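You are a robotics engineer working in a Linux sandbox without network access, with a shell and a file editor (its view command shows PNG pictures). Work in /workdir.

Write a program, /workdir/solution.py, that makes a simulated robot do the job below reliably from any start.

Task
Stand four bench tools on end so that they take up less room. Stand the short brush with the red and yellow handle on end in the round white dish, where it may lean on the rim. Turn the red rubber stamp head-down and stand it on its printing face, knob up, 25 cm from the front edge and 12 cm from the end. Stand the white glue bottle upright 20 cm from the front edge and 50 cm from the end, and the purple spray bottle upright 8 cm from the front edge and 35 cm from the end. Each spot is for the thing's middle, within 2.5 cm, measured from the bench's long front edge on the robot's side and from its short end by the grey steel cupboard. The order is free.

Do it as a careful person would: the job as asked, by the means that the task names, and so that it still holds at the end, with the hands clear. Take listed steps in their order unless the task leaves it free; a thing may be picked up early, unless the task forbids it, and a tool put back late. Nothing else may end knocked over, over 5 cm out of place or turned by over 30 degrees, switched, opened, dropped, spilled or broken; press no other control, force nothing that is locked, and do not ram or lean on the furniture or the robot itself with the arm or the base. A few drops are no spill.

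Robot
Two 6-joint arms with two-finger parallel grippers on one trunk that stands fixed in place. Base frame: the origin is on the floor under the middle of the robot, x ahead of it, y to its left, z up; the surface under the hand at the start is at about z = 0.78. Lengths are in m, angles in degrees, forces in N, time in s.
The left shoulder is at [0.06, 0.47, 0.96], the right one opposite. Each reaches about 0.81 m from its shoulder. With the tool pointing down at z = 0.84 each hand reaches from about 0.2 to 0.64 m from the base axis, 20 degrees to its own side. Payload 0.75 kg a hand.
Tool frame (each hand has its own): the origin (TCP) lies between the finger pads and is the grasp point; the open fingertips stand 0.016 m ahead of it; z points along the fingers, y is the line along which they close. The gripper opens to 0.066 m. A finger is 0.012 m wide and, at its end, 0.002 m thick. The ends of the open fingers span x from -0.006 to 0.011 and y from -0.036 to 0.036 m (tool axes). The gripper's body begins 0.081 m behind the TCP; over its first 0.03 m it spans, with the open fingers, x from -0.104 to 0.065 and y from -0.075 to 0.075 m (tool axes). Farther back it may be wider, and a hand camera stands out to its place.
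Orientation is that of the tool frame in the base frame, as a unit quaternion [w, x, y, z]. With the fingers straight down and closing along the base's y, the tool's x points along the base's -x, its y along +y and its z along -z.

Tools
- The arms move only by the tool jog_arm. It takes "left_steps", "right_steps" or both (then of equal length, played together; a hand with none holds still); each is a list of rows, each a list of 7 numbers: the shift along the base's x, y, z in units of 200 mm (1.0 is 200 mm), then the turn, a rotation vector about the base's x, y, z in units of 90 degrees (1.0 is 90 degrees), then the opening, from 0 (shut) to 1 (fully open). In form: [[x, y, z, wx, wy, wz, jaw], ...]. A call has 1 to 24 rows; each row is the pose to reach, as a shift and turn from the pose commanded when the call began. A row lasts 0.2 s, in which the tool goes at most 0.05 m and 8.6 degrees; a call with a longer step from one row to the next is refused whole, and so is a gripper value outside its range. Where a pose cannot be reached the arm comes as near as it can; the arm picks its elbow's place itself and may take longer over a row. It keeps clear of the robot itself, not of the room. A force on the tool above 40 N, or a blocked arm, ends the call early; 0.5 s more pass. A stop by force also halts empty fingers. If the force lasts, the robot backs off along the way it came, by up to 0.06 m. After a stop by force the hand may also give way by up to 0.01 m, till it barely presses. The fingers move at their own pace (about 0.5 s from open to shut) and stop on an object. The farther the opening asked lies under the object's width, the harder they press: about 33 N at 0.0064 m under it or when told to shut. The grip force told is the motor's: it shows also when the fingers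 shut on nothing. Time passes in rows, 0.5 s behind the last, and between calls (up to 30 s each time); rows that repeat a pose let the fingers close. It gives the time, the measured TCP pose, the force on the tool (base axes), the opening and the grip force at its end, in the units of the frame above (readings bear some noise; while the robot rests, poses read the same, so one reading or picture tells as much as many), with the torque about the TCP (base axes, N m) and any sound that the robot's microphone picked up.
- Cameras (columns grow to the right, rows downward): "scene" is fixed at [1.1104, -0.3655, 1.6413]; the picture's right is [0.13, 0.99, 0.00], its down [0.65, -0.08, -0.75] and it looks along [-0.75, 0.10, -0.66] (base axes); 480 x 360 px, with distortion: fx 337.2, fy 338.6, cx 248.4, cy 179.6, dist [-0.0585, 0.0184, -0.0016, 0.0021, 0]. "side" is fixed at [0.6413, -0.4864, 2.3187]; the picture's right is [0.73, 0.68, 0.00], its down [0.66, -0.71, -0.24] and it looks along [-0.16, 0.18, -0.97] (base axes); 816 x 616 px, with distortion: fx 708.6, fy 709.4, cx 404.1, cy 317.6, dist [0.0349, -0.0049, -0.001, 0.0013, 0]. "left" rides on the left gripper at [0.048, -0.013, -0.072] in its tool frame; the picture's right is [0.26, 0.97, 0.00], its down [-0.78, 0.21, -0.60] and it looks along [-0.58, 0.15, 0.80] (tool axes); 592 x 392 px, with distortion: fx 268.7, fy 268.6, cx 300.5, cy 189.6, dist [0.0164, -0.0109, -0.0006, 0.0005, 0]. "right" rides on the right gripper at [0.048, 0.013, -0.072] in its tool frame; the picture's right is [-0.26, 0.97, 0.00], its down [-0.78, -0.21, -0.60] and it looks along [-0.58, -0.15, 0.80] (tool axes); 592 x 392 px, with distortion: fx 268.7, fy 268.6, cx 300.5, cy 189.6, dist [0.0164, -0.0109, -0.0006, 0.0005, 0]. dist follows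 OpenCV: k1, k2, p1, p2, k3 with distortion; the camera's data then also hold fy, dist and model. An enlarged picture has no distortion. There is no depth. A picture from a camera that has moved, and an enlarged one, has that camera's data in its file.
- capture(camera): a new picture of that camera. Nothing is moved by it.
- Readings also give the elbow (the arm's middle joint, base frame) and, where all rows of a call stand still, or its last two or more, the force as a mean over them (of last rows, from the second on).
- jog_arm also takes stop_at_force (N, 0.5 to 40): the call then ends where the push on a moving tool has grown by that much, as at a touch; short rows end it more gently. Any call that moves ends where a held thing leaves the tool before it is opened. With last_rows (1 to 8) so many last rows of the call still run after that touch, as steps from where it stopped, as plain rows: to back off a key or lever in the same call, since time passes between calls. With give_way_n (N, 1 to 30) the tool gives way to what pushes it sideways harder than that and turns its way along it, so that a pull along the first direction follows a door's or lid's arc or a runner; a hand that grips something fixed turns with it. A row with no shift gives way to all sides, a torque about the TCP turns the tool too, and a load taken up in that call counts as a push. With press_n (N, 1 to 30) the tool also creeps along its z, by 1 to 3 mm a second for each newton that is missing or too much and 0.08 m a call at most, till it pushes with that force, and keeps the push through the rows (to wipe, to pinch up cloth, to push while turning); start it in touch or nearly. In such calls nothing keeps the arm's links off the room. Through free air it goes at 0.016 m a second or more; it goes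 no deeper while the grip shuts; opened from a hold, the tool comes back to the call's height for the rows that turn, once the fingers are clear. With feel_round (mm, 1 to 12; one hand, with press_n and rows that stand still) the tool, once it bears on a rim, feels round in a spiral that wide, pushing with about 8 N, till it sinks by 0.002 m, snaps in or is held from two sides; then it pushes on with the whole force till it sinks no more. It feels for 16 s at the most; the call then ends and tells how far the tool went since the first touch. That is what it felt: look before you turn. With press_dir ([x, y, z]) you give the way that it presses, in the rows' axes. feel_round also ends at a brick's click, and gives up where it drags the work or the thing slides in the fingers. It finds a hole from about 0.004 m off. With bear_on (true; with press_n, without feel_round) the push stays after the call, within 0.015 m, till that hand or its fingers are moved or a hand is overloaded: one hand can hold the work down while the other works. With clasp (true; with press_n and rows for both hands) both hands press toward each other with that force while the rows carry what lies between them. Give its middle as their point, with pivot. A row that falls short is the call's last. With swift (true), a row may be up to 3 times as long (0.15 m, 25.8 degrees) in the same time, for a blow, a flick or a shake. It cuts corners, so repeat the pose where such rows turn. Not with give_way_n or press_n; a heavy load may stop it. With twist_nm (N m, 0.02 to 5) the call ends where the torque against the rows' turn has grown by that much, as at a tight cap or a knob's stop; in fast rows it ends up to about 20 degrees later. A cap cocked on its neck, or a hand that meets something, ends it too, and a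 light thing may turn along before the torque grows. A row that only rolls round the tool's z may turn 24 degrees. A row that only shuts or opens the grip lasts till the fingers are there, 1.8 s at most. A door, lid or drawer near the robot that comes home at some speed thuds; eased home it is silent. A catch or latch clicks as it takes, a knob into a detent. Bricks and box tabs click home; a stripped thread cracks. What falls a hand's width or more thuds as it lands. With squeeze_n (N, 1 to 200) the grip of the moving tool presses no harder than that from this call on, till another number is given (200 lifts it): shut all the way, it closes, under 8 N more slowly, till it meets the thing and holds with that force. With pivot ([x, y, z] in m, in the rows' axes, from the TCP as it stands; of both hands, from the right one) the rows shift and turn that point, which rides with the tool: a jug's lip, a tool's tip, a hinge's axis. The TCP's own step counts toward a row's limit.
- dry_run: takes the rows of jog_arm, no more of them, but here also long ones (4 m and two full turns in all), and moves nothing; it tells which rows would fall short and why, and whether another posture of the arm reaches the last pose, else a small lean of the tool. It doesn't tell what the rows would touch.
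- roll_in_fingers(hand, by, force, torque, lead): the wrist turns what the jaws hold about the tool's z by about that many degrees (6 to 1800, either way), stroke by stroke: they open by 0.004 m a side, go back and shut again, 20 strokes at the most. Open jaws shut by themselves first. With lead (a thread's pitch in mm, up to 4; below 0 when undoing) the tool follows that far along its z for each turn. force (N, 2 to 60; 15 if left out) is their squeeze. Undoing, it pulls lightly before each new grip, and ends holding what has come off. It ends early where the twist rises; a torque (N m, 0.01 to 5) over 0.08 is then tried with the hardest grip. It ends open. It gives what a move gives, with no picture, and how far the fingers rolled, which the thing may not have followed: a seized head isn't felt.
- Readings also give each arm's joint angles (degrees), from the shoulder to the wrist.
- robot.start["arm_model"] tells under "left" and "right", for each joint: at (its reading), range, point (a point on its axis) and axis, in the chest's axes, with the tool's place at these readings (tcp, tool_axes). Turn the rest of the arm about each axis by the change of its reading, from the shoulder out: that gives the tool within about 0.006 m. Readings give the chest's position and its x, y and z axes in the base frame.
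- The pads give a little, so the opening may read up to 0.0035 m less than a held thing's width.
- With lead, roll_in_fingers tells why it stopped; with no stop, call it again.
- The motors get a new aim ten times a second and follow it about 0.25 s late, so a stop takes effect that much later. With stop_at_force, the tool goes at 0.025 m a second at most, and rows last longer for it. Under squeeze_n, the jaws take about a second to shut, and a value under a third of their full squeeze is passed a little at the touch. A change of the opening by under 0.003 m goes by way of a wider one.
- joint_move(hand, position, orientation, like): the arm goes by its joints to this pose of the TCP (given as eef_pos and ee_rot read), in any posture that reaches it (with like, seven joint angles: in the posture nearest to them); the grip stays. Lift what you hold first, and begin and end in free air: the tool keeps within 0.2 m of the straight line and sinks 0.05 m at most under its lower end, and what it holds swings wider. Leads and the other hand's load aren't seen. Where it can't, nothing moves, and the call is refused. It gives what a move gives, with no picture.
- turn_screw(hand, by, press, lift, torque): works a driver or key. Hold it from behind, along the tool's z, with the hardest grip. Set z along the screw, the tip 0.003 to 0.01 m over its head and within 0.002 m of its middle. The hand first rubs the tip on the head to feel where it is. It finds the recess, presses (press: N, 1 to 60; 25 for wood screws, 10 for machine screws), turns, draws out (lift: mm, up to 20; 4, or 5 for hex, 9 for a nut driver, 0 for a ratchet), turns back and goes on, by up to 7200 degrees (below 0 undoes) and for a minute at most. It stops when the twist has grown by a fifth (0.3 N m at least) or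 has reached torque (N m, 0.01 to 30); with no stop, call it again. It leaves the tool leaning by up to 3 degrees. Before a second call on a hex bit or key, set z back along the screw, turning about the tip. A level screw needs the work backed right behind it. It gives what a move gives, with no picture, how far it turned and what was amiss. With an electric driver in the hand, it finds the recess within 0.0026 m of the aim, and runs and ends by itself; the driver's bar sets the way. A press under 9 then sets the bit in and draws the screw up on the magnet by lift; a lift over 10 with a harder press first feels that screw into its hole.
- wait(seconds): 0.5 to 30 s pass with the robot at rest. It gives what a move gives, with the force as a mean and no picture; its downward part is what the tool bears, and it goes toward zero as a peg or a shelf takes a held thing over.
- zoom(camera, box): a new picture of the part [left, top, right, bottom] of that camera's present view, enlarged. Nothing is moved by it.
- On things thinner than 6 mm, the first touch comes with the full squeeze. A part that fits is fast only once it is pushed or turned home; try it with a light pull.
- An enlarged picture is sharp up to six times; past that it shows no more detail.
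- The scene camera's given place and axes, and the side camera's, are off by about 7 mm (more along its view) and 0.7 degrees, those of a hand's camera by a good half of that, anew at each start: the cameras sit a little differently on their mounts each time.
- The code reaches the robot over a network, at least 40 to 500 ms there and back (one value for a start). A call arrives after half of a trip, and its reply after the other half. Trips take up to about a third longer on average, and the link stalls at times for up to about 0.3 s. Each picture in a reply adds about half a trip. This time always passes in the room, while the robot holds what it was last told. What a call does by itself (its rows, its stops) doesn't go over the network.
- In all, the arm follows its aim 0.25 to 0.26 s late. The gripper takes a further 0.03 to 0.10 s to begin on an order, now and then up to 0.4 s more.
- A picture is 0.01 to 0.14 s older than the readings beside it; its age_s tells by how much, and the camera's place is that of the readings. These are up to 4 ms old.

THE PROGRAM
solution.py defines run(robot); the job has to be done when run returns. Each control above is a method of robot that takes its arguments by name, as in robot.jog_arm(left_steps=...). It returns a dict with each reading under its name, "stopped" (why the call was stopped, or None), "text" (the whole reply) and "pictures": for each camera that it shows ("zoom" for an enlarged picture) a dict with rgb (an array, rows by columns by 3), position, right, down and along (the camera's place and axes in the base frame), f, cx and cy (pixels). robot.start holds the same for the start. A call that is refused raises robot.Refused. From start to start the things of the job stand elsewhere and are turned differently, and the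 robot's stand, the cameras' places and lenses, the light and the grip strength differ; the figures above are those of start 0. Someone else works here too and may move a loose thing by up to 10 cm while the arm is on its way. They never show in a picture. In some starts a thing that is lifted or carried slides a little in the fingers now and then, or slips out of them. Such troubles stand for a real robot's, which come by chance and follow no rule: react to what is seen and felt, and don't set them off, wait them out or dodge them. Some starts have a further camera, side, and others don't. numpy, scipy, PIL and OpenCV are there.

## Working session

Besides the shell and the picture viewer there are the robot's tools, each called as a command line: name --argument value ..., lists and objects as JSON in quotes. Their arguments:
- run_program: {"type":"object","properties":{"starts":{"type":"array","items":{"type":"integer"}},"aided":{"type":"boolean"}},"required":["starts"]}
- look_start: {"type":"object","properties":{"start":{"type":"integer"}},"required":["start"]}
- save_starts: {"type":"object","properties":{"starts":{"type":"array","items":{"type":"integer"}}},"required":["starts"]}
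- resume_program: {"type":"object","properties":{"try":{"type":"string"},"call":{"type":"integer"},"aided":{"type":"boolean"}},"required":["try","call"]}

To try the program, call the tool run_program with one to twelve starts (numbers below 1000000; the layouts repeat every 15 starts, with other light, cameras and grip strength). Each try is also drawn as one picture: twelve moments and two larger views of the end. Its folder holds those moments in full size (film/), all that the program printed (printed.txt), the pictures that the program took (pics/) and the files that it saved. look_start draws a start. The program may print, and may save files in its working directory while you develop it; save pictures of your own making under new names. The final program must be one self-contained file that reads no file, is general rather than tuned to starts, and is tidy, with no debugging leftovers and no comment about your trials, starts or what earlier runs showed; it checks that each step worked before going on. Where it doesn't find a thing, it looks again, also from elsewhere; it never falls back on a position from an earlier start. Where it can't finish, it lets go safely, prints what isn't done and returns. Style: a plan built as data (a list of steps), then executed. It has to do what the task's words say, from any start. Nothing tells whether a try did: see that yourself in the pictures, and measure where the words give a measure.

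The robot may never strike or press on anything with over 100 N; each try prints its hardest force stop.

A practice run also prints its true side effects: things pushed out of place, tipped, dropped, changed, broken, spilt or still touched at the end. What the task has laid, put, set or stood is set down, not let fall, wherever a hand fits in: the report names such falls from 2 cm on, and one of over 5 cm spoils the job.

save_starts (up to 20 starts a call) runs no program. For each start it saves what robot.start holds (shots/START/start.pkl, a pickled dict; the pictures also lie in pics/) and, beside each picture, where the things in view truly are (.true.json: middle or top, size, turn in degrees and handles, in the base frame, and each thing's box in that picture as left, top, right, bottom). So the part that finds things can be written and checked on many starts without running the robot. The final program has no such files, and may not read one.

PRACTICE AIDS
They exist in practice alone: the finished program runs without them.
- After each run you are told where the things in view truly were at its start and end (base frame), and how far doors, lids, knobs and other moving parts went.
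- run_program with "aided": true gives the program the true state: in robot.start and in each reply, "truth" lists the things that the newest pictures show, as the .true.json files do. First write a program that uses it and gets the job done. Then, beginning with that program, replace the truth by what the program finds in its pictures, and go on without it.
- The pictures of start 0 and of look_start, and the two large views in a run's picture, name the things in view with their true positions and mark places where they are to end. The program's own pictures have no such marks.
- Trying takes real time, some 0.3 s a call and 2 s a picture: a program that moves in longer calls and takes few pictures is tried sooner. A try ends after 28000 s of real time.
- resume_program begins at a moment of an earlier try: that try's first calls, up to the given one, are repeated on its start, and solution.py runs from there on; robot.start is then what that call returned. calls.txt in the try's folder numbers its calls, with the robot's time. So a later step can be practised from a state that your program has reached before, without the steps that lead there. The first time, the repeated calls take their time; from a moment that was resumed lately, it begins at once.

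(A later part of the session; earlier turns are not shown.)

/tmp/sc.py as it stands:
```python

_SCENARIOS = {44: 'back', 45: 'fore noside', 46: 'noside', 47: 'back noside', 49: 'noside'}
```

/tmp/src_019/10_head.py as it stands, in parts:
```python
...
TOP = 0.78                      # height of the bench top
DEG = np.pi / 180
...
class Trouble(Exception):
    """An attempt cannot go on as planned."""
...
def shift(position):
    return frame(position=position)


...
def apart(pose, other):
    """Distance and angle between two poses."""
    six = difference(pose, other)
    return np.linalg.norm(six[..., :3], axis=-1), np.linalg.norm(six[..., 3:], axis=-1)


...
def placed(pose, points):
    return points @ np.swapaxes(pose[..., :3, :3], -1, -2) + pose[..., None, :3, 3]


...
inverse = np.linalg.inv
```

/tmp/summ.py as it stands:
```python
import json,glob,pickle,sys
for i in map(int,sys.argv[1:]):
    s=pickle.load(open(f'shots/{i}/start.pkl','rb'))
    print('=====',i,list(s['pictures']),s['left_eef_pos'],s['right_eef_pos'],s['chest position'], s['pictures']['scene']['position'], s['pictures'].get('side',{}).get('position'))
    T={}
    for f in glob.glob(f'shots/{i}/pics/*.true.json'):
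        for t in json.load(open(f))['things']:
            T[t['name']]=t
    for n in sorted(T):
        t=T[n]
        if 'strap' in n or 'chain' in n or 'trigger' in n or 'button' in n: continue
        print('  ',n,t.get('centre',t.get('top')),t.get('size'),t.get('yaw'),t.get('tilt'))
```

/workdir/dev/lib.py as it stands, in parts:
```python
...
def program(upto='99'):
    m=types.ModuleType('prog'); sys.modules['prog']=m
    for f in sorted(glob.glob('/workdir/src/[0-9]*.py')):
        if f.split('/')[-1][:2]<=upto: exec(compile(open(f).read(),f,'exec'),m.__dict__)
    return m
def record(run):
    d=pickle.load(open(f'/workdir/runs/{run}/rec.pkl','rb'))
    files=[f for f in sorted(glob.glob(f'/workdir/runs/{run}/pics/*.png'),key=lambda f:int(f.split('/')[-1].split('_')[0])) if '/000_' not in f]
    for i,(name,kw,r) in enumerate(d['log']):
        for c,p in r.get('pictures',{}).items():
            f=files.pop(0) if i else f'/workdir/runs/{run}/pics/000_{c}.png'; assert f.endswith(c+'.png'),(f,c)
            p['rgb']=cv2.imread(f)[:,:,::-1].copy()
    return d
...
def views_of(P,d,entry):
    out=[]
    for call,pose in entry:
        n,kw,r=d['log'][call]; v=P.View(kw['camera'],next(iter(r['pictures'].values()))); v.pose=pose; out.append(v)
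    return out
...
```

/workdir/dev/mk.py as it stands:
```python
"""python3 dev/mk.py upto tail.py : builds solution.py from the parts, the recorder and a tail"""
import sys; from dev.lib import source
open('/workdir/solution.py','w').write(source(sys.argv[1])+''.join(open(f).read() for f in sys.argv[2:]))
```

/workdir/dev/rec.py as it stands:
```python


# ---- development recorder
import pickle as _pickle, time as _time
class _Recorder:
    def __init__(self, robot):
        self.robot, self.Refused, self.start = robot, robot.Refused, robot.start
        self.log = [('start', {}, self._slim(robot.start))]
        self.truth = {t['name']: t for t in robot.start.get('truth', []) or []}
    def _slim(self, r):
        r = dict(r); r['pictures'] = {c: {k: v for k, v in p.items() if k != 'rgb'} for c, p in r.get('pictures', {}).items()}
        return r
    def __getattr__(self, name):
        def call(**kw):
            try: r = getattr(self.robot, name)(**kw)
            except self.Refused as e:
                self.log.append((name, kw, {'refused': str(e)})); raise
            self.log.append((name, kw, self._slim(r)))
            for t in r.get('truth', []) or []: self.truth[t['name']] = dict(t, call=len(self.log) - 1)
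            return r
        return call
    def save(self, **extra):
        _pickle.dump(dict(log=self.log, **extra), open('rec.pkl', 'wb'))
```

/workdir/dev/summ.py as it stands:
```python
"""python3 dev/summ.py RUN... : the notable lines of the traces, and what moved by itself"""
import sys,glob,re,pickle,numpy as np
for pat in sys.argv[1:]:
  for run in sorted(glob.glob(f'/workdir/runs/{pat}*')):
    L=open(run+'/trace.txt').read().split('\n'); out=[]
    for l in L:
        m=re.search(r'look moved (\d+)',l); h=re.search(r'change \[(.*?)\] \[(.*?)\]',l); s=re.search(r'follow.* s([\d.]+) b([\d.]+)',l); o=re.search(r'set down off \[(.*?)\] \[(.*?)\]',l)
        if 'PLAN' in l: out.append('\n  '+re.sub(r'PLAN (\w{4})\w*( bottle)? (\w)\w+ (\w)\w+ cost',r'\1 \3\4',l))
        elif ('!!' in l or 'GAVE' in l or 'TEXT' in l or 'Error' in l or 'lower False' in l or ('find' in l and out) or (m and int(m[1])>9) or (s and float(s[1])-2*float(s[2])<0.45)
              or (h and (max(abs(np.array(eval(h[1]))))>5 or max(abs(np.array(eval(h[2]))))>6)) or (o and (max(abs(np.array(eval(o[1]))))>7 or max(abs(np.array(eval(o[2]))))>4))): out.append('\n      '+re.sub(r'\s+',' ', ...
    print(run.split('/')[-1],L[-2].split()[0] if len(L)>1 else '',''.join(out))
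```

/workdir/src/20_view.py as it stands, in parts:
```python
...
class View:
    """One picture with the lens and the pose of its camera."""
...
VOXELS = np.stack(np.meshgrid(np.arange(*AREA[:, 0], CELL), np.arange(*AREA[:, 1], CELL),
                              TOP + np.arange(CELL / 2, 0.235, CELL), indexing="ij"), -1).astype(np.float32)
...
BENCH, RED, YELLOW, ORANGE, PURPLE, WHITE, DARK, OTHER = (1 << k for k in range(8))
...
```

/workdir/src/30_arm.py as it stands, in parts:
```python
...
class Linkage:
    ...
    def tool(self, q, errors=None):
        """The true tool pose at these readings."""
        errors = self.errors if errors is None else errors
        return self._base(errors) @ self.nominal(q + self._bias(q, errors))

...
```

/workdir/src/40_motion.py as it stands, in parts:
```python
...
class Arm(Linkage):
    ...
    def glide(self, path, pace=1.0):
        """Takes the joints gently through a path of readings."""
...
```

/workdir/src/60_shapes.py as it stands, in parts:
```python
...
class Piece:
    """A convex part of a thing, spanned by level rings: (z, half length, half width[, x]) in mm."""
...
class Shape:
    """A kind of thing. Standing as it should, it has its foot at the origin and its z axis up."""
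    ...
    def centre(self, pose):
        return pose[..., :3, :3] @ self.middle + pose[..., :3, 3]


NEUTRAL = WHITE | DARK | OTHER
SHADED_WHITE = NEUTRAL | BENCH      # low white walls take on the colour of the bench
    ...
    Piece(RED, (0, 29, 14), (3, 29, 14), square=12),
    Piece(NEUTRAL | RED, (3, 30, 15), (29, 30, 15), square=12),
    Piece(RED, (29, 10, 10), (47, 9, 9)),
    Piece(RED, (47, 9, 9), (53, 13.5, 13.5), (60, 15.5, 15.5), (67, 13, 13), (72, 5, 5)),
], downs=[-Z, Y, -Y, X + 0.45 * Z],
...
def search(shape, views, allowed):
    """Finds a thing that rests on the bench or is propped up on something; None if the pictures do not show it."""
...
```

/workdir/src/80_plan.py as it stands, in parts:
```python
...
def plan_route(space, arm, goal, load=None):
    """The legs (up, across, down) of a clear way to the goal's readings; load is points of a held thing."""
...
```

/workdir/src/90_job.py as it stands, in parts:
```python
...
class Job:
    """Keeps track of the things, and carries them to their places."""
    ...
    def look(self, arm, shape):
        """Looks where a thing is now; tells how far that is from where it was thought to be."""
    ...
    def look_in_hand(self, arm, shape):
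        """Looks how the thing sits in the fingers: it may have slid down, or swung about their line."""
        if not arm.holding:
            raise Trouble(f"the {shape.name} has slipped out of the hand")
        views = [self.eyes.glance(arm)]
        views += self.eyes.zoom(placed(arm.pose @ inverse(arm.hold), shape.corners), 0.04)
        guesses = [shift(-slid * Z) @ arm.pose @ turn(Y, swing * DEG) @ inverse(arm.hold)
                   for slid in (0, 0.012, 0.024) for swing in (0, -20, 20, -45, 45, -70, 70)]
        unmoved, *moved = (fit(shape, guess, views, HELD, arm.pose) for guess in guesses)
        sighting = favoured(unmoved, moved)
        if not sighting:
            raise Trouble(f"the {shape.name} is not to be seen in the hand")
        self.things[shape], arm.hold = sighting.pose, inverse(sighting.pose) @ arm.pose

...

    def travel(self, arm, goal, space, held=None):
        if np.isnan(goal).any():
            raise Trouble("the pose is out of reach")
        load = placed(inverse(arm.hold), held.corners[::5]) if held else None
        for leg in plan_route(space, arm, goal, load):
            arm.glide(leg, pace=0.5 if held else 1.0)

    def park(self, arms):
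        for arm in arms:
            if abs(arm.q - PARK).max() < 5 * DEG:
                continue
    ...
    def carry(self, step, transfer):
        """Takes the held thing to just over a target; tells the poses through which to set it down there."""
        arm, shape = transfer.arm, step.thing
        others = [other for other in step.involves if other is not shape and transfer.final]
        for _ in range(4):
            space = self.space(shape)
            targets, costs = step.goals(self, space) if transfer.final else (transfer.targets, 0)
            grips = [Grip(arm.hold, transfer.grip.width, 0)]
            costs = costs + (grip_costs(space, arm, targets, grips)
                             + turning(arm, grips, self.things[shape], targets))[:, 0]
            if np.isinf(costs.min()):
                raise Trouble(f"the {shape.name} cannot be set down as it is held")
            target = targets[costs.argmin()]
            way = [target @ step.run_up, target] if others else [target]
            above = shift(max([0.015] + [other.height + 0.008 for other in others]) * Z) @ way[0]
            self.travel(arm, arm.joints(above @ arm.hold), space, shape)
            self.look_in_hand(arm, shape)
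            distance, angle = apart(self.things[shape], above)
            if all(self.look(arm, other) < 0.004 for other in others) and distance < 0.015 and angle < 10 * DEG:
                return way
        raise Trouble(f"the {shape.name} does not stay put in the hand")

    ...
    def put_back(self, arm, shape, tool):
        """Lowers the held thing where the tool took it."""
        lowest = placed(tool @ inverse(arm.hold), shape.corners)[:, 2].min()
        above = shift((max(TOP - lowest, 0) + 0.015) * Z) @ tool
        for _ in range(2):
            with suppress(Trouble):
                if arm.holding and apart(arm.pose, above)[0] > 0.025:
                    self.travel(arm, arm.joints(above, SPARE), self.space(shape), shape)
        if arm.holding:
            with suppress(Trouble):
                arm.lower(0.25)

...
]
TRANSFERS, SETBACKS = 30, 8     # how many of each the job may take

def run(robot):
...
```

```bash
cd /workdir; python3 - <<'EOF'
from dev.sub import sub
sub('src/90_job.py',[
("""                   for slid in (0, 0.012, 0.024) for swing in (0, -20, 20, -45, 45, -70, 70)]
""","""                   for slid in (0, 0.012, 0.024) for swing in sorted(range(-120, 121, 20), key=abs)]
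"""),
])
EOF
cat > dev/replay.py <<'EOF'
"""a robot that answers with the replies of a recorded try"""
class End(BaseException): pass
class Replay:
    class Refused(Exception): pass
    def __init__(s,d,upto): s.log=d['log']; s.start=s.log[0][2]; s.i=0; s.upto=upto
    def __getattr__(s,name):
        def call(**kw):
            s.i+=1
            if s.i>s.upto or s.i>=len(s.log): raise End('end')
            n,k,r=s.log[s.i]
            if n!=name: raise End(f'diverged at {s.i}: {name} for {n}')
            return r
        return call
EOF
python3 - <<'EOF'
from dev.lib import *
from dev.replay import *
import time
P=program(); d=record('024_start2019'); rob=Replay(d,319)
old=P.Job.look_in_hand
def lih(s,arm,shape):
    h=arm.hold.copy(); t=time.time()
    try: old(s,arm,shape)
    finally:
        pose=s.things[shape]; print(rob.i,shape.name,'%.1fs'%(time.time()-t),'change',np.degrees(P.apart(h,arm.hold)[1]).round(),shape.centre(pose),'tilt',np.degrees(np.arccos(pose[2,2])).round(),flush=True)
P.Job.look_in_hand=lih
try: P.run(rob)
except End as e: print(e)
EOF
```

```text
67 brush 1.6s change 2.0 [ 0.244 -0.049  0.81 ] tilt 90.0
72 brush 2.1s change 2.0 [ 0.28  -0.057  0.809] tilt 89.0
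115 brush 2.0s change 3.0 [ 0.279 -0.054  0.81 ] tilt 89.0
122 brush 1.7s change 1.0 [0.407 0.022 0.909] tilt 2.0
129 brush 2.1s change 0.0 [0.406 0.021 0.905] tilt 0.0
172 glue bottle 1.9s change 1.0 [ 0.341 -0.261  0.888] tilt 1.0
177 glue bottle 1.6s change 1.0 [ 0.409 -0.104  0.884] tilt 1.0
219 spray bottle 2.1s change 2.0 [0.275 0.226 0.914] tilt 2.0
225 spray bottle 2.5s change 0.0 [0.289 0.049 0.907] tilt 0.0
263 stamp 1.3s change 1.0 [0.524 0.17  0.816] tilt 88.0
269 stamp 1.7s change 0.0 [0.461 0.178 0.811] tilt 90.0
310 stamp 1.6s change 1.0 [0.459 0.179 0.816] tilt 90.0
318 stamp 1.8s change 94.0 [0.482 0.285 0.862] tilt 94.0
end
```

```bash
cd /workdir; python3 - <<'EOF'
from dev.sub import sub
sub('src/90_job.py',[
('''    def travel(self, arm, goal, space, held=None):
        if np.isnan(goal).any():
            raise Trouble("the pose is out of reach")
        load = placed(inverse(arm.hold), held.corners[::5]) if held else None
        for leg in plan_route(space, arm, goal, load):
            arm.glide(leg, pace=0.5 if held else 1.0)
''','''    def travel(self, arm, goal, space, held=None):
        """Goes to the goal's readings; halts on the way if the fingers feel a held thing shift."""
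        if np.isnan(goal).any():
            raise Trouble("the pose is out of reach")
        load, width = placed(inverse(arm.hold), held.corners[::5]) if held else None, arm.width
        for leg in plan_route(space, arm, goal, load):
            arm.glide(leg, pace=0.5 if held else 1.0)
            if held and abs(arm.width - width) > 0.001:
                break
'''),
('''        """Lowers the held thing where the tool took it."""
        lowest = placed(tool @ inverse(arm.hold), shape.corners)[:, 2].min()
        above = shift((max(TOP - lowest, 0) + 0.015) * Z) @ tool
        for _ in range(2):
            with suppress(Trouble):
                if arm.holding and apart(arm.pose, above)[0] > 0.025:
''','''        """Lowers the held thing where the tool took it, from high enough for any way that it may hang."""
        length = np.linalg.norm(placed(inverse(arm.hold), shape.corners), axis=1).max()
        above = shift((max(TOP + length - tool[2, 3], 0) + 0.015) * Z) @ tool
        for _ in range(3):
            with suppress(Trouble):
                if arm.holding and np.linalg.norm((arm.pose - above)[:2, 3]) > 0.015:
'''),
("""        for _ in range(4):
            space = self.space(shape)
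""","""        for _ in range(5):
            space = self.space(shape)
"""),
("""            if all(self.look(arm, other) < 0.004 for other in others) and distance < 0.015 and angle < 10 * DEG:
""","""            if distance < 0.015 and angle < 10 * DEG and all(self.look(arm, other) < 0.004 for other in others):
"""),
])
EOF
grep -n "def put_back" -A14 src/90_job.py; cat dev/scen.py | head -60
```

```text
266:    def put_back(self, arm, shape, tool):
267-        """Lowers the held thing where the tool took it, from high enough for any way that it may hang."""
268-        length = np.linalg.norm(placed(inverse(arm.hold), shape.corners), axis=1).max()
269-        above = shift((max(TOP + length - tool[2, 3], 0) + 0.015) * Z) @ tool
270-        for _ in range(3):
271-            with suppress(Trouble):
272-                if arm.holding and np.linalg.norm((arm.pose - above)[:2, 3]) > 0.015:
273-                    self.travel(arm, arm.joints(above, SPARE), self.space(shape), shape)
274-        if arm.holding:
275-            with suppress(Trouble):
276-                arm.lower(0.25)
277-
278-    def let_go(self, arm, grip):
279-        """Opens the hand and draws it clear."""
280-        arm.set_jaw(max(grip.opening, arm.width + 0.015))

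# ---- development scenarios, chosen by the start's number
import os as _os
_START = int(_os.getcwd().rsplit('start', 1)[-1]); _SCEN = _SCENARIOS.get(_START, '')
def _once(cls, thing, tilt):
    inner, state = cls.goals, {'left': True}
    def goals(self, job, space):
        poses, costs = inner(self, job, space)
        if self.thing is thing and state['left']:
            poses = poses @ tilt; state['job'] = job
        return poses, costs
    cls.goals = goals
    down = Job.set_down
    def set_down(self, arm, shape, target):
        down(self, arm, shape, target)
        if shape is thing: state['left'] = False
    Job.set_down = set_down
if 'back' in _SCEN: _once(StandIn, BRUSH, shift(-0.025 * Y) @ turn(X, 16 * DEG))
if 'fore' in _SCEN: _once(StandIn, BRUSH, shift(-0.025 * Y) @ turn(X, -12 * DEG))
if 'glue' in _SCEN: _once(StandAt, GLUE, shift((0, 0, 0.006)) @ turn(X, 22 * DEG))
if 'spray' in _SCEN: _once(StandAt, SPRAY, shift((-0.0, 0, 0.007)) @ turn(X, 24 * DEG))
if 'shift' in _SCEN:
    _approach, _shifted = Job.approach, set()
    def _shift_approach(self, step):
        sh = step.thing
        if sh not in _shifted:
            _shifted.add(sh); space = self.space(sh)
            poses = shift(np.array([turn(Z, k * 0.5)[:3, 0] * 0.08 for k in range(13)])) @ self.things[sh]
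            poses = poses[self.room.inward(sh.centre(poses)) > 0.04]
            self.things[sh] = poses[standing_costs(space, sh, poses).argmin()]; _say('!! NOTE belief shifted', sh.name)
        return _approach(self, step)
    Job.approach = _shift_approach
if 'noside' in _SCEN:
    _eyes = Eyes.__init__
    def _blind(self, *a):
        _eyes(self, *a); self.fixed = self.fixed[:1]
    Eyes.__init__ = _blind
if 'only' in _SCEN:
    _open = Job.open_steps
    Job.open_steps = lambda j: [st for st in _open(j) if st.thing is BRUSH]
    _review = Job.review
    Job.review = lambda j: (j.in_doubt or j.open_steps()) and _review(j)
    TRANSFERS = 5
```

```bash
cd /workdir; cat >> dev/scen.py <<'EOF'
if 'abort' in _SCEN:
    _carry, _aborted = Job.carry, set()
    def _abort_carry(self, step, transfer):
        way = _carry(self, step, transfer)
        if transfer.final and step.thing not in _aborted:
            _aborted.add(step.thing); raise Trouble('staged abort')
        return way
    Job.carry = _abort_carry
EOF
echo "_SCENARIOS = {31:'abort',32:'abort',33:'abort noside',34:'noside'}" > /tmp/sc.py; python3 dev/mk.py 99 dev/rec.py dev/trace.py /tmp/sc.py dev/scen.py
```

```text
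(no output)
```

run_program --starts '[2019,31,32,33,34]' --aided true

```text
start 2019: the program ran to its end; ended at 574 s after 375 calls; force stops 0; side effects: none; picture: runs/025_start2019/film.png
truly, at the start (base frame, m): suede brush middle [0.241, -0.049, 0.79], turned 71.0 degrees; dip dish top [0.41, 0.021, 0.788], turned -56.0 degrees; shoe cleaner spray middle [0.269, 0.226, 0.892], turned 0.0 degrees; bench end top [0.37, 0.16, 0.78], turned -90.0 degrees; pre-inked stamp middle [0.516, 0.171, 0.795], turned -91.0 degrees; glue bottle middle [0.335, -0.262, 0.867], turned -100.0 degrees; packing strip top [0.34, -0.42, 0.78], turned -90.0 degrees; shoe cleaner spray trigger middle [0.238, 0.226, 0.96], turned to -0.0 degrees (shut 0.0, open 20.0); short end of the ankle strap middle [0.511, -0.129, 0.866]; short end of the ankle strap middle [0.512, -0.218, 0.866]; dipping dish middle [0.41, 0.021, 0.803], turned -56.0 degrees; ankle strap middle [0.548, -0.162, 0.843]; solid toe form middle [0.326, 0.17, 0.796], turned -90.0 degrees; parcel scale tare button middle [0.514, -0.02, 0.799], slid to -0.0 (shut 0.0, open 0.002); ankle strap middle [0.544, -0.254, 0.841]; silver left shoe ankle chain middle [0.569, -0.169, 0.827], turned to 0.0 degrees (shut -70.0, open 70.0)
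truly, at the end (base frame, m): suede brush middle [0.379, 0.02, 0.854], turned 1.0 degrees; dip dish top [0.402, 0.018, 0.788], turned -56.0 degrees; shoe cleaner spray middle [0.282, 0.049, 0.892], turned 11.0 degrees; bench end top [0.37, 0.16, 0.78], turned -90.0 degrees; pre-inked stamp middle [0.453, 0.28, 0.816], turned -76.0 degrees; glue bottle middle [0.403, -0.096, 0.867], turned -53.0 degrees; packing strip top [0.34, -0.42, 0.78], turned -90.0 degrees; lid of the front GOLD EU 36 box middle [0.289, -0.898, 0.938], turned -89.0 degrees
truly, parts that move: shoe cleaner spray trigger turns from 0 (shut) to 20 (open) degrees: -0 at the start, -0 to -0 on the way, -0 at the end; parcel scale tare button slides from 0 (shut) to 2 (open) mm: -0 at the start, -0 to -0 on the way, -0 at the end; silver left shoe ankle chain turns from -70 (shut) to 70 (open) degrees: 0 at the start, 0 to 0 on the way, 0 at the end; silver right shoe ankle chain turns from -70 (shut) to 70 (open) degrees: 0 at the start, 0 to 0 on the way, 0 at the end; blower switch turns from -12 (shut) to 12 (open) degrees: -12 at the start, -12 to -12 on the way, -12 at the end; blower head turns from -30 (shut) to 25 (open) degrees: -0 at the start, -0 to -0 on the way, -0 at the end; heat dial turns from -45 (shut) to 45 (open) degrees: -45 at the start, -45 to -45 on the way, -45 at the end; print key slides from 0 (shut) to 2 (open) mm: -0 at the start, -0 to -0 on the way, -0 at the end

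start 31: the program ran to its end; ended at 1315 s after 766 calls; force stops 0; side effects: none; picture: runs/025_start31/film.png
truly, at the start (base frame, m): suede brush middle [0.264, -0.076, 0.79], turned 129.0 degrees; dip dish top [0.426, -0.022, 0.788], turned -81.0 degrees; shoe cleaner spray middle [0.294, 0.185, 0.892], turned 0.0 degrees; bench end top [0.37, 0.11, 0.78], turned -90.0 degrees; pre-inked stamp middle [0.516, 0.121, 0.795], turned -91.0 degrees; glue bottle middle [0.339, -0.175, 0.867], turned -176.0 degrees; packing strip top [0.34, -0.47, 0.78], turned -90.0 degrees; shoe cleaner spray trigger middle [0.263, 0.185, 0.96], turned to -0.0 degrees (shut 0.0, open 20.0); short end of the ankle strap middle [0.511, -0.179, 0.866]; dipping dish middle [0.426, -0.022, 0.803], turned -81.0 degrees; short end of the ankle strap middle [0.512, -0.268, 0.866]; parcel scale tare button middle [0.514, -0.07, 0.799], slid to -0.0 (shut 0.0, open 0.002); ankle strap middle [0.548, -0.212, 0.843]; solid toe form middle [0.326, 0.12, 0.796], turned -90.0 degrees; silver left shoe ankle chain middle [0.569, -0.219, 0.827], turned to 0.0 degrees (shut -70.0, open 70.0); left party shoe middle [0.611, -0.185, 0.834], turned -86.0 degrees
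truly, at the end (base frame, m): suede brush middle [0.4, -0.012, 0.854], turned -14.0 degrees; dip dish top [0.423, -0.021, 0.788], turned -82.0 degrees; shoe cleaner spray middle [0.282, 0.002, 0.892], turned -29.0 degrees; bench end top [0.37, 0.11, 0.78], turned -90.0 degrees; pre-inked stamp middle [0.454, 0.23, 0.816], turned -74.0 degrees; glue bottle middle [0.405, -0.148, 0.867], turned -171.0 degrees; packing strip top [0.34, -0.47, 0.78], turned -90.0 degrees
truly, parts that move: shoe cleaner spray trigger turns from 0 (shut) to 20 (open) degrees: -0 at the start, -0 to -0 on the way, -0 at the end; parcel scale tare button slides from 0 (shut) to 2 (open) mm: -0 at the start, -0 to -0 on the way, -0 at the end; silver left shoe ankle chain turns from -70 (shut) to 70 (open) degrees: 0 at the start, 0 to 0 on the way, 0 at the end; silver right shoe ankle chain turns from -70 (shut) to 70 (open) degrees: 0 at the start, 0 to 0 on the way, 0 at the end; blower head turns from -30 (shut) to 25 (open) degrees: -0 at the start, -0 to -0 on the way, -0 at the end; blower switch turns from -12 (shut) to 12 (open) degrees: -12 at the start, -12 to -12 on the way, -12 at the end; heat dial turns from -45 (shut) to 45 (open) degrees: -45 at the start, -45 to -45 on the way, -45 at the end; print key slides from 0 (shut) to 2 (open) mm: -0 at the start, -0 to -0 on the way, -0 at the end
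Setback: staged abort
Setback: staged abort
Setback: staged abort
Setback: staged abort

start 32: the program ran to its end; ended at 1232 s after 720 calls; force stops 0; side effects: none; picture: runs/025_start32/film.png
truly, at the start (base frame, m): suede brush middle [0.302, 0.003, 0.79], turned 68.0 degrees; dip dish top [0.403, 0.007, 0.788], turned -1.0 degrees; shoe cleaner spray middle [0.273, 0.123, 0.892], turned 0.0 degrees; bench end top [0.37, 0.11, 0.78], turned -90.0 degrees; pre-inked stamp middle [0.516, 0.121, 0.795], turned -91.0 degrees; glue bottle middle [0.339, -0.362, 0.867], turned -50.0 degrees; packing strip top [0.34, -0.47, 0.78], turned -90.0 degrees; shoe cleaner spray trigger middle [0.242, 0.123, 0.96], turned to -0.0 degrees (shut 0.0, open 20.0); solid toe form middle [0.392, 0.118, 0.796], turned -89.0 degrees; short end of the ankle strap middle [0.511, -0.179, 0.866]; dipping dish middle [0.403, 0.007, 0.803], turned -1.0 degrees; short end of the ankle strap middle [0.512, -0.268, 0.866]; parcel scale tare button middle [0.514, -0.07, 0.799], slid to -0.0 (shut 0.0, open 0.002); ankle strap middle [0.548, -0.212, 0.843]; silver left shoe ankle chain middle [0.569, -0.219, 0.827], turned to 0.0 degrees (shut -70.0, open 70.0); left party shoe middle [0.611, -0.185, 0.834], turned -86.0 degrees
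truly, at the end (base frame, m): suede brush middle [0.404, -0.02, 0.854], turned 92.0 degrees; dip dish top [0.402, 0.002, 0.788], turned -1.0 degrees; shoe cleaner spray middle [0.286, 0.002, 0.892], turned -30.0 degrees; bench end top [0.37, 0.11, 0.78], turned -90.0 degrees; pre-inked stamp middle [0.453, 0.229, 0.816], turned -75.0 degrees; glue bottle middle [0.402, -0.148, 0.867], turned 4.0 degrees; packing strip top [0.34, -0.47, 0.78], turned -90.0 degrees
truly, parts that move: shoe cleaner spray trigger turns from 0 (shut) to 20 (open) degrees: -0 at the start, -0 to -0 on the way, -0 at the end; parcel scale tare button slides from 0 (shut) to 2 (open) mm: -0 at the start, -0 to -0 on the way, -0 at the end; silver left shoe ankle chain turns from -70 (shut) to 70 (open) degrees: 0 at the start, 0 to 0 on the way, 0 at the end; blower switch turns from -12 (shut) to 12 (open) degrees: -12 at the start, -12 to -12 on the way, -12 at the end; blower head turns from -30 (shut) to 25 (open) degrees: -0 at the start, -0 to -0 on the way, -0 at the end; heat dial turns from -45 (shut) to 45 (open) degrees: -45 at the start, -45 to -45 on the way, -45 at the end; blower fan turns from 0 (shut) to 360 (open) degrees: 0 at the start, 0 to 0 on the way, 0 at the end; silver right shoe ankle chain turns from -70 (shut) to 70 (open) degrees: 0 at the start, 0 to 0 on the way, 0 at the end
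Setback: staged abort
Setback: staged abort
Setback: staged abort
Setback: staged abort

start 33: the program ran to its end; ended at 1612 s after 737 calls; force stops 0; side effects: none; picture: runs/025_start33/film.png
truly, at the start (base frame, m): suede brush middle [0.307, -0.001, 0.79], turned -88.0 degrees; dip dish top [0.417, -0.033, 0.788], turned -91.0 degrees; shoe cleaner spray middle [0.28, 0.138, 0.892], turned 0.0 degrees; bench end top [0.37, 0.11, 0.78], turned -90.0 degrees; pre-inked stamp middle [0.516, 0.121, 0.795], turned -91.0 degrees; glue bottle middle [0.331, -0.309, 0.867], turned -67.0 degrees; packing strip top [0.34, -0.47, 0.78], turned -90.0 degrees; shoe cleaner spray trigger middle [0.249, 0.138, 0.96], turned to -0.0 degrees (shut 0.0, open 20.0); solid toe form middle [0.392, 0.107, 0.796], turned -84.0 degrees; short end of the ankle strap middle [0.511, -0.179, 0.866]; short end of the ankle strap middle [0.512, -0.267, 0.866]; dipping dish middle [0.417, -0.033, 0.803], turned -91.0 degrees; ankle strap middle [0.548, -0.212, 0.843]; parcel scale tare button middle [0.514, -0.07, 0.799], slid to -0.0 (shut 0.0, open 0.002); ankle strap middle [0.544, -0.303, 0.841]; silver left shoe ankle chain middle [0.569, -0.219, 0.827], turned to 0.0 degrees (shut -70.0, open 70.0)
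truly, at the end (base frame, m): suede brush middle [0.39, -0.024, 0.854], turned -13.0 degrees; dip dish top [0.411, -0.031, 0.788], turned -92.0 degrees; shoe cleaner spray middle [0.281, -0.003, 0.892], turned -32.0 degrees; bench end top [0.37, 0.11, 0.78], turned -90.0 degrees; pre-inked stamp middle [0.466, 0.274, 0.816], turned -22.0 degrees; glue bottle middle [0.405, -0.153, 0.867], turned -44.0 degrees; packing strip top [0.34, -0.47, 0.78], turned -90.0 degrees
truly, parts that move: shoe cleaner spray trigger turns from 0 (shut) to 20 (open) degrees: -0 at the start, -0 to -0 on the way, -0 at the end; parcel scale tare button slides from 0 (shut) to 2 (open) mm: -0 at the start, -0 to -0 on the way, -0 at the end; silver left shoe ankle chain turns from -70 (shut) to 70 (open) degrees: 0 at the start, 0 to 0 on the way, 0 at the end; silver right shoe ankle chain turns from -70 (shut) to 70 (open) degrees: 0 at the start, 0 to 0 on the way, 0 at the end; blower head turns from -30 (shut) to 25 (open) degrees: -0 at the start, -0 to -0 on the way, -0 at the end; blower switch turns from -12 (shut) to 12 (open) degrees: -12 at the start, -12 to -12 on the way, -12 at the end; heat dial turns from -45 (shut) to 45 (open) degrees: -45 at the start, -45 to -45 on the way, -45 at the end; print key slides from 0 (shut) to 2 (open) mm: -0 at the start, -0 to -0 on the way, -0 at the end
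Setback: staged abort
Setback: staged abort
Setback: stopped in row 13 (right hand): the held thing left the tool; the commanded pose is now the measured one
Setback: stopped in row 12 (right hand): the held thing left the tool; the commanded pose is now the measured one
Setback: staged abort
Setback: stopped in row 3 (left hand): the held thing left the tool; the commanded pose is now the measured one
Setback: staged abort
Setback: what is left cannot be found
Not done: the stamp does not stand in its place.

start 34: the program ran to its end; ended at 496 s after 281 calls; force stops 0; side effects: none; picture: runs/025_start34/film.png
truly, at the start (base frame, m): suede brush middle [0.258, 0.046, 0.79], turned -33.0 degrees; dip dish top [0.415, -0.03, 0.788], turned -114.0 degrees; shoe cleaner spray middle [0.291, 0.227, 0.892], turned 0.0 degrees; bench end top [0.37, 0.11, 0.78], turned -90.0 degrees; pre-inked stamp middle [0.516, 0.121, 0.795], turned -91.0 degrees; glue bottle middle [0.333, -0.3, 0.867], turned 104.0 degrees; packing strip top [0.34, -0.47, 0.78], turned -90.0 degrees; shoe cleaner spray trigger middle [0.26, 0.227, 0.96], turned to -0.0 degrees (shut 0.0, open 20.0); short end of the ankle strap middle [0.511, -0.179, 0.866]; solid toe form middle [0.326, 0.12, 0.796], turned -90.0 degrees; dipping dish middle [0.415, -0.03, 0.803], turned -114.0 degrees; short end of the ankle strap middle [0.512, -0.268, 0.866]; ankle strap middle [0.548, -0.212, 0.843]; parcel scale tare button middle [0.514, -0.07, 0.799], slid to -0.0 (shut 0.0, open 0.002); silver left shoe ankle chain middle [0.569, -0.219, 0.827], turned to 0.0 degrees (shut -70.0, open 70.0); ankle strap middle [0.544, -0.304, 0.841]
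truly, at the end (base frame, m): suede brush middle [0.421, -0.002, 0.854], turned -107.0 degrees; dip dish top [0.414, -0.023, 0.788], turned -117.0 degrees; shoe cleaner spray middle [0.284, 0.0, 0.892], turned -47.0 degrees; bench end top [0.37, 0.11, 0.78], turned -90.0 degrees; pre-inked stamp middle [0.455, 0.228, 0.816], turned -61.0 degrees; glue bottle middle [0.407, -0.15, 0.867], turned 140.0 degrees; packing strip top [0.34, -0.47, 0.78], turned -90.0 degrees
truly, parts that move: shoe cleaner spray trigger turns from 0 (shut) to 20 (open) degrees: -0 at the start, -0 to -0 on the way, -0 at the end; parcel scale tare button slides from 0 (shut) to 2 (open) mm: -0 at the start, -0 to -0 on the way, -0 at the end; silver left shoe ankle chain turns from -70 (shut) to 70 (open) degrees: 0 at the start, 0 to 0 on the way, 0 at the end; silver right shoe ankle chain turns from -70 (shut) to 70 (open) degrees: 0 at the start, 0 to 0 on the way, 0 at the end; blower switch turns from -12 (shut) to 12 (open) degrees: -12 at the start, -12 to -12 on the way, -12 at the end; blower head turns from -30 (shut) to 25 (open) degrees: -0 at the start, -0 to -0 on the way, -0 at the end; heat dial turns from -45 (shut) to 45 (open) degrees: -45 at the start, -45 to -45 on the way, -45 at the end; blower fan turns from 0 (shut) to 360 (open) degrees: 0 at the start, 0 to 0 on the way, 0 at the end
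```

```bash
cd /workdir; python3 dev/summ.py 025_start33 | cut -c1-175 | grep -v "travel Trouble\|perform Trouble\|find \(dish\|glue\|spray\|brush\)" | tail -40; grep -E "^#(69|7[0-9])[0-9]? " runs/025_start33/trace.txt | sed -E 's/\s+/ /g' | cut -c1-170 | tail -22
```

```text
025_start33 #737 
  #41 brus rs 5.6 at [0,5,95] tilt 95
  #82 brus rf 1.2 at [0,4,100] tilt 65
      #154 GAVE UP
      #195 find stamp e503 s0.77 b0.05 c[522,124,796] tilt 90 | err [6,3,1] true tilt 90 foot 0
  #195 brus rf 1.5 at [0,5,99] tilt 75
  #246 glue rf 0.3 at [0,0,144] tilt 0
      #276 GAVE UP
      #316 find stamp e665 s0.81 b0.06 c[521,124,795] tilt 90 | err [5,3,0] true tilt 90 foot 0
  #316 glue rf 0.3 at [0,0,144] tilt 0
      #332 !! send Trouble('stopped in row 13 (right hand): the held thing left the tool; the commanded pose is now the measured one')
      #372 find stamp e588 s0.79 b0.05 c[521,124,795] tilt 90 | err [5,3,0] true tilt 90 foot 0
  #372 glue rf 0.2 at [0,0,144] tilt 0
      #388 !! send Trouble('stopped in row 12 (right hand): the held thing left the tool; the commanded pose is now the measured one')
      #428 find stamp e526 s0.76 b0.05 c[522,124,795] tilt 90 | err [6,3,0] true tilt 90 foot 0
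  #428 glue rf 0.2 at [0,0,144] tilt 0
  #458 spra lf 0.4 at [-1,0,178] tilt 10
      #489 GAVE UP
      #529 find stamp e605 s0.79 b0.06 c[521,124,795] tilt 90 | err [5,3,0] true tilt 90 foot 0
  #529 spra lf 0.4 at [-1,0,178] tilt 10
  #563 stam ls 14.9 at [0,-2,59] tilt 130
  #603 stam lf 1.3 at [0,-2,61] tilt 60
      #622 in hand e117 s0.92 b0.03 change [0,0,-3] [1,16,-1] c[460,237,806] tilt 75 | err [4,4,-1] true tilt 74 foot 2 w25.9
      #624 !! send Trouble('stopped in row 3 (left hand): the held thing left the tool; the commanded pose is now the measured one')
      #664 find stamp e253 s0.62 b0.15 c[471,277,816] tilt 0 | err [4,3,0] true tilt 0 foot 0
  #664 stam lf 0.7 at [0,-2,61] tilt 50
      #695 GAVE UP
      #736 find stamp none 
#699 travel left [-20,-30,90,0,100,0] off [8,0,1]
#706 glance match 51/83 [0,0,0] [0,0,0]
#709 glance match 44/68 [0,0,0] [0,0,0]
#713 glance match 30/59 [0,0,0] [0,0,0]
#715 glance match 55/79 [0,0,0] [0,0,0]
#717 glance match 53/96 [0,0,0] [0,0,0]
#723 glance match 89/155 [0,0,0] [-1,0,0]
#726 glance match 70/123 [0,0,0] [-1,0,0]
#730 glance match 35/64 [0,0,0] [0,0,0]
#732 glance match 70/117 [0,0,0] [0,0,0]
#734 glance match 73/121 [0,0,0] [0,0,0]
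#736 follow brush e749 s0.67 b0.05 c[394,-22,855] tilt 1 | err [4,2,1] true tilt 90 foot 8
#736 find brush e749 s0.67 b0.05 c[394,-22,855] tilt 1 | err [4,2,1] true tilt 90 foot 8
#736 follow dish e443 s0.70 b0.03 c[416,-28,806] tilt 3 | err [5,3,3] true tilt 0 foot 0
#736 find dish e443 s0.70 b0.03 c[416,-28,806] tilt 3 | err [5,3,3] true tilt 0 foot 0
#736 follow glue bottle e500 s0.91 b0.01 c[410,-151,868] tilt 0 | err [5,2,1] true tilt 0 foot 0
#736 find glue bottle e500 s0.91 b0.01 c[410,-151,868] tilt 0 | err [5,2,1] true tilt 0 foot 0
#736 follow spray bottle e1289 s0.67 b0.05 c[286,0,893] tilt 0 | err [5,3,1] true tilt 0 foot 0
#736 find spray bottle e1289 s0.67 b0.05 c[286,0,893] tilt 0 | err [5,3,1] true tilt 0 foot 0
#736 follow stamp none 
#736 find stamp none 
#737 travel right [-20,-30,90,0,100,0] off [-1,-1,1]
```

```bash
cd /workdir; cat /tmp/o1.py; sed -n 1,40p dev/trace.py | cut -c1-170
```

```text
import sys; sys.path.insert(0,'/workdir')
from dev.lib import *
P=program(); run,call,name=sys.argv[1],int(sys.argv[2]),sys.argv[3]; sh={s.name.split()[0]:s for s in (P.BRUSH,P.STAMP,P.GLUE,P.SPRAY,P.DISH)}[name]
d=record(run); f=[x for x in d['fits'] if x[0]==call and x[1]==sh.name][0]; vs=views_of(P,d,f[4]); a=[];b=[]
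for v in vs:
    im=overlay(P,sh,f[3],v,size=190)
    if im is None: continue
    cv=P.draw(sh,f[3],v)[0]; shown=v.colours[cv>0]
    cv2.putText(im,'%s %d %.2f'%(v.camera,len(shown),np.mean(shown==1)),(2,12),0,0.42,(255,255,255)); a.append(im); b.append(overlay(P,sh,f[3],v,size=190,labels=True))
cv2.imwrite('/workdir/v/a.png',np.vstack([np.hstack(a[:8]),np.hstack(b[:8])]))

# ---- development trace
import re as _re, traceback as _tb
np.set_printoptions(precision=3, suppress=True, linewidth=200)
_NAMES = {'brush': 'suede brush', 'stamp': 'pre-inked stamp', 'glue bottle': 'glue bottle', 'spray bottle': 'shoe cleaner spray', 'dish': 'dipping dish'}
_LOG = open('trace.txt', 'w'); _R = [None]; _EV = []
def _say(*a): print('#%d' % (len(_R[0].log) - 1), *a, file=_LOG, flush=True)
def _i(v, k=1e3): return str(np.rint(np.nan_to_num(np.asarray(v) * k)).astype(int).tolist()).replace(' ', '')
def _pose(shape, T):
    s = 'c%s tilt %.0f' % (_i(shape.centre(T)), np.degrees(np.arccos(np.clip(T[2, 2], -1, 1))))
    t = _R[0].truth.get(_NAMES[shape.name])
    if t and t.get('call', 0) >= len(_R[0].log) - 6: s += ' | err %s true tilt %s foot %.0f' % (_i(shape.centre(T) - t['centre']), t['tilt'], (t['foot_top_z'][0] - TOP) *
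    return s
def _wrap(owner, name, after):
    inner = owner[name] if isinstance(owner, dict) else getattr(owner, name)
    def outer(*a, **k):
        try: r = inner(*a, **k)
        except Trouble as e: _say('!!', name, repr(e)); raise
        after(r, *a, **k); return r
    owner.__setitem__(name, outer) if isinstance(owner, dict) else setattr(owner, name, outer)
def _sg(s): return 'none' if s is None else 'e%d s%.2f b%.2f' % (s.edges, s.share, s.bare)
_LAST = []
def _fit(r, shape, guess, views, *a):
    _LAST.append(r); _EV.append((len(_R[0].log) - 1, shape.name, guess, r.pose, [(v.call, v.pose) for v in views], a))
_wrap(globals(), 'fit', _fit)
def _view(r, v, *a): v.call = len(_R[0].log) - 1
_wrap(View, '__init__', _view)
_wrap(Job, 'follow', lambda r, j, sh, v: _say('  follow', sh.name, _sg(r), _pose(sh, r.pose) if r else ''))
_wrap(Job, 'find', lambda r, j, sh, v, *a: _say('  find', sh.name, _sg(r), _pose(sh, r.pose) if r else ''))
_wrap(Job, 'look', lambda r, j, shs, *a, **k: _say('  look moved %.0f' % (r * 1e3)))
_inner_inhand = Job.look_in_hand
def _inhand(j, arm, sh):
    hold = arm.hold; _inner_inhand(j, arm, sh)
    d = inverse(hold) @ arm.hold; s = [x for x in _LAST if x.pose is j.things[sh]][0]
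    _say('  in hand', _sg(s), 'change', _i(d[:3, 3]), _i(Rotation.from_matrix(d[:3, :3]).as_rotvec(), 1 / DEG), _pose(sh, j.things[sh]), 'w%.1f' % (arm.width * 1e3))
Job.look_in_hand = _inhand
_wrap(globals(), 'plan_transfer', lambda r, sp, ro, ar, sh, *a: _say('PLAN', sh.name, r.arm.side, 'final' if r.final else 'stage', 'cost %.1f' % r.cost, 'at', _i(r.grip.t
_M = [None]
_wrap(globals(), 'match_specks', lambda r, sp, m, g, *a, **k: _M.__setitem__(0, 'no match of %d' % len(sp.signs) if r is None else 'match %d/%d %s %s' % (len(r.specks), l
_wrap(Eyes, 'glance', lambda r, e, arm: _say('  glance', _M[0]))
```

```bash
cd /workdir; python3 - 025_start33 736 stamp < /tmp/o1.py; sed -n 30,70p dev/lib.py | cut -c1-200
```

```text
        if n=='zoom' and len(st)==0 and (side or kw['camera']!='side'): fixed.setdefault(kw['camera'],[]).append(P.View(kw['camera'],r['pictures']['zoom']))
        if n=='capture' and kw['camera'] in arms and len(st)<10:
            a=arms[kw['camera']]; v=P.View(a.side,r['pictures'][a.side]); st.append(P.Station([v],a,a.readings(v)))
    return d,arms,[P.Station(v) for v in fixed.values()]+st
RUNS=[f.split('/')[-1] for f in sorted(glob.glob('/workdir/runs/009_*')+glob.glob('/workdir/runs/010_*'))]
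def calibrated(P,run,side=True):
    d=record(run); c=pickle.load(open(f'/tmp/cal/{run}_{int(side)}.pkl','rb')); views=[]; cams=[]; n=0
    for name,kw,r in d['log']:
        if name=='zoom' and (side or kw['camera']!='side'):
            v=P.View(kw['camera'],r['pictures']['zoom'])
            if kw['camera'] not in cams: cams.append(kw['camera'])
            v.pose=c['poses'][cams.index(kw['camera'])]; views.append(v)
        if name=='capture':
            v=P.View(kw['camera'],r['pictures'][kw['camera']]); v.pose=c['poses'][len(cams)+n]; n+=1; views.append(v)
    return d,c,views
NAMES={'brush':'suede brush','stamp':'pre-inked stamp','glue bottle':'glue bottle','spray bottle':'shoe cleaner spray','dish':'dipping dish'}
def overlay(P,shape,pose,v,half=None,size=300,labels=False):
    c,z=v.project(shape.centre(pose)[None]); c=c[0]
    if z[0]<0.03 or (c<0).any() or (c>v.size).any(): return None
    h=(half or shape.height*0.6+0.02)*v.focal[0]/z[0]; s=size/(2*h)
    M=np.array([[s,0,size/2-s*c[0]],[0,s,size/2-s*c[1]]])
    src=v.rgb[:,:,::-1].copy()
    if labels:
        lut=np.zeros((256,3),np.uint8)
        for k,col in {1:(120,150,200),2:(0,0,255),4:(0,255,255),8:(0,140,255),16:(200,0,140),32:(255,255,255),64:(40,40,40),128:(0,120,0)}.items(): lut[k]=col
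        src=lut[v.colours]
    im=cv2.warpAffine(src,M,(size,size),flags=cv2.INTER_CUBIC)
    pts,ac,gap=P.find_edges(shape,pose,v,0.004)
    if len(pts):
        px=v.project(P.placed(pose,pts))[0]@M[:,:2].T+M[:,2]
        for p,g in zip(px,gap): cv2.circle(im,tuple(map(int,np.rint(p))),1,(0,255,0) if abs(g)<0.002 else (255,255,0) if np.isfinite(g) else (255,0,0),-1)
    return im
def views_of(P,d,entry):
    out=[]
    for call,pose in entry:
        n,kw,r=d['log'][call]; v=P.View(kw['camera'],next(iter(r['pictures'].values()))); v.pose=pose; out.append(v)
    return out
def scene(P,run,side=True):
    """survey views, things and bench of a traced run"""
    d=record(run); views=[v for v in views_of(P,d,d['fits'][0][4]) if side or v.camera!='side']; c0=d['fits'][0][0]; things={}
    for sh in (P.BRUSH,P.STAMP,P.GLUE,P.SPRAY,P.DISH):
```

View /workdir/v/a.png

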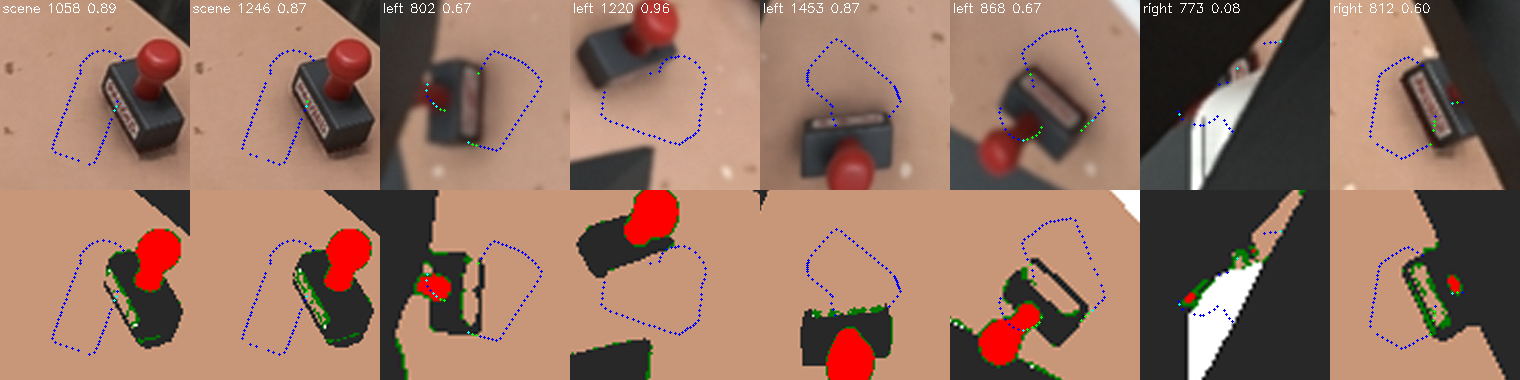

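```bash
cd /workdir; cat > /tmp/t5.py <<'EOF'
from dev.lib import *
import copy
P=program()
S0=P.STAMP
lab=[P.Piece(P.SHADED_WHITE|P.RED,(7,25,0.3),(25,25,0.3),y=y,square=12) for y in (-15,15)]
S1=P.Shape('stamp',S0.pieces+lab,[-P.Z,P.Y,-P.Y,P.X+0.45*P.Z],S0.grips)
for run in ['025_start33','025_start34','025_start31','024_start2019','024_start2068','024_start2059','018_start44','018_start47']:
    d=record(run); F=[f for f in d['fits'] if f[1]=='stamp']
    calls=sorted({f[0] for f in F}); out=[]
    for c in calls:
        G=[f for f in F if f[0]==c]
        if len(G[0][4])<8 or c not in (calls[0],calls[-1],664): continue
        vs=views_of(P,d,G[0][4]); allowed=np.ones(P.VOXELS.shape[:2],bool)
        for S in (S0,S1):
            s=P.search(S,vs,allowed)
            out.append('%d: '%c+('none' if s is None else 'e%d s%.2f b%.2f %s'%(s.edges,s.share,s.bare,(S.centre(s.pose)*1e3).round().astype(int).tolist())))
    print(run); [print('    ',a,' | ',b,flush=True) for a,b in zip(out[::2],out[1::2])]
EOF
time python3 - < /tmp/t5.py
```

```text
025_start33
     41: e661 s0.78 b0.06 [521, 124, 795]  |  41: e628 s0.81 b0.08 [522, 124, 795]
     664: e253 s0.62 b0.15 [471, 277, 816]  |  664: e202 s0.69 b0.10 [471, 276, 816]
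     736: none  |  736: e196 s0.62 b0.13 [471, 276, 816]
025_start34
     41: e599 s0.81 b0.06 [517, 123, 795]  |  41: e559 s0.81 b0.08 [517, 123, 795]
     281: e367 s0.68 b0.14 [456, 230, 816]  |  281: e317 s0.76 b0.11 [455, 229, 816]
025_start31
     44: e812 s0.83 b0.05 [516, 121, 795]  |  44: e790 s0.85 b0.07 [516, 121, 795]
     766: e383 s0.70 b0.11 [453, 231, 816]  |  766: e333 s0.82 b0.08 [452, 231, 816]
024_start2019
     43: e789 s0.86 b0.05 [522, 171, 795]  |  43: e750 s0.89 b0.06 [522, 171, 795]
     452: e440 s0.76 b0.15 [459, 278, 816]  |  452: e372 s0.79 b0.08 [459, 278, 816]
024_start2068
     43: e721 s0.80 b0.06 [560, 120, 795]  |  43: e710 s0.84 b0.08 [560, 120, 795]
     328: e438 s0.74 b0.13 [497, 226, 816]  |  328: e363 s0.78 b0.09 [497, 226, 816]
024_start2059
     44: e745 s0.82 b0.05 [520, 120, 795]  |  44: e723 s0.84 b0.07 [520, 120, 795]
     399: e449 s0.68 b0.15 [457, 228, 816]  |  399: e387 s0.73 b0.09 [457, 227, 816]
018_start44
     43: e880 s0.86 b0.04 [520, 121, 795]  |  43: e850 s0.87 b0.06 [520, 121, 795]
     376: e468 s0.73 b0.12 [457, 229, 816]  |  376: e401 s0.80 b0.08 [457, 229, 816]
018_start47
     41: e668 s0.79 b0.06 [520, 125, 795]  |  41: e632 s0.80 b0.08 [520, 125, 795]
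     319: e346 s0.62 b0.14 [456, 233, 816]  |  319: e289 s0.68 b0.11 [455, 233, 816]
real	3m4.984s
user	3m0.302s
sys	0m1.774s
```

```bash
cd /workdir; python3 - <<'EOF'
from dev.sub import sub
sub('src/60_shapes.py',[
("""    Piece(NEUTRAL | RED, (3, 30, 15), (29, 30, 15), square=12),
""","""    Piece(NEUTRAL | RED, (3, 30, 15), (29, 30, 15), square=12),
    *(Piece(SHADED_WHITE | RED, (7, 25, 0.3), (25, 25, 0.3), y=y, square=12) for y in (-15, 15)),     # its label
"""),
])
sub('src/90_job.py',[("TRANSFERS, SETBACKS = 30, 8     #","TRANSFERS, SETBACKS = 40, 14    #")])
EOF
cat >> dev/scen.py <<'EOF'
if 'cold' in _SCEN or 'warm' in _SCEN:
    _g = np.exp([-0.22, 0, 0.17] if 'cold' in _SCEN else [0.13, 0, -0.12]); _g /= _g.max() ** 0.7
    _lut = np.clip((np.arange(256)[:, None] + 0.0) * _g, 0, 255).round().astype(np.uint8)[None]
    _vinit = View.__init__
    def _cast(self, camera, picture, *a):
        _vinit(self, camera, dict(picture, rgb=cv2.LUT(np.ascontiguousarray(picture['rgb']), _lut)), *a)
    View.__init__ = _cast
EOF
echo "_SCENARIOS = {35:'cold',36:'warm',37:'cold noside',33:'noside'}" > /tmp/sc.py; python3 dev/mk.py 99 dev/rec.py dev/trace.py /tmp/sc.py dev/scen.py
```

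```text
(no output)
```

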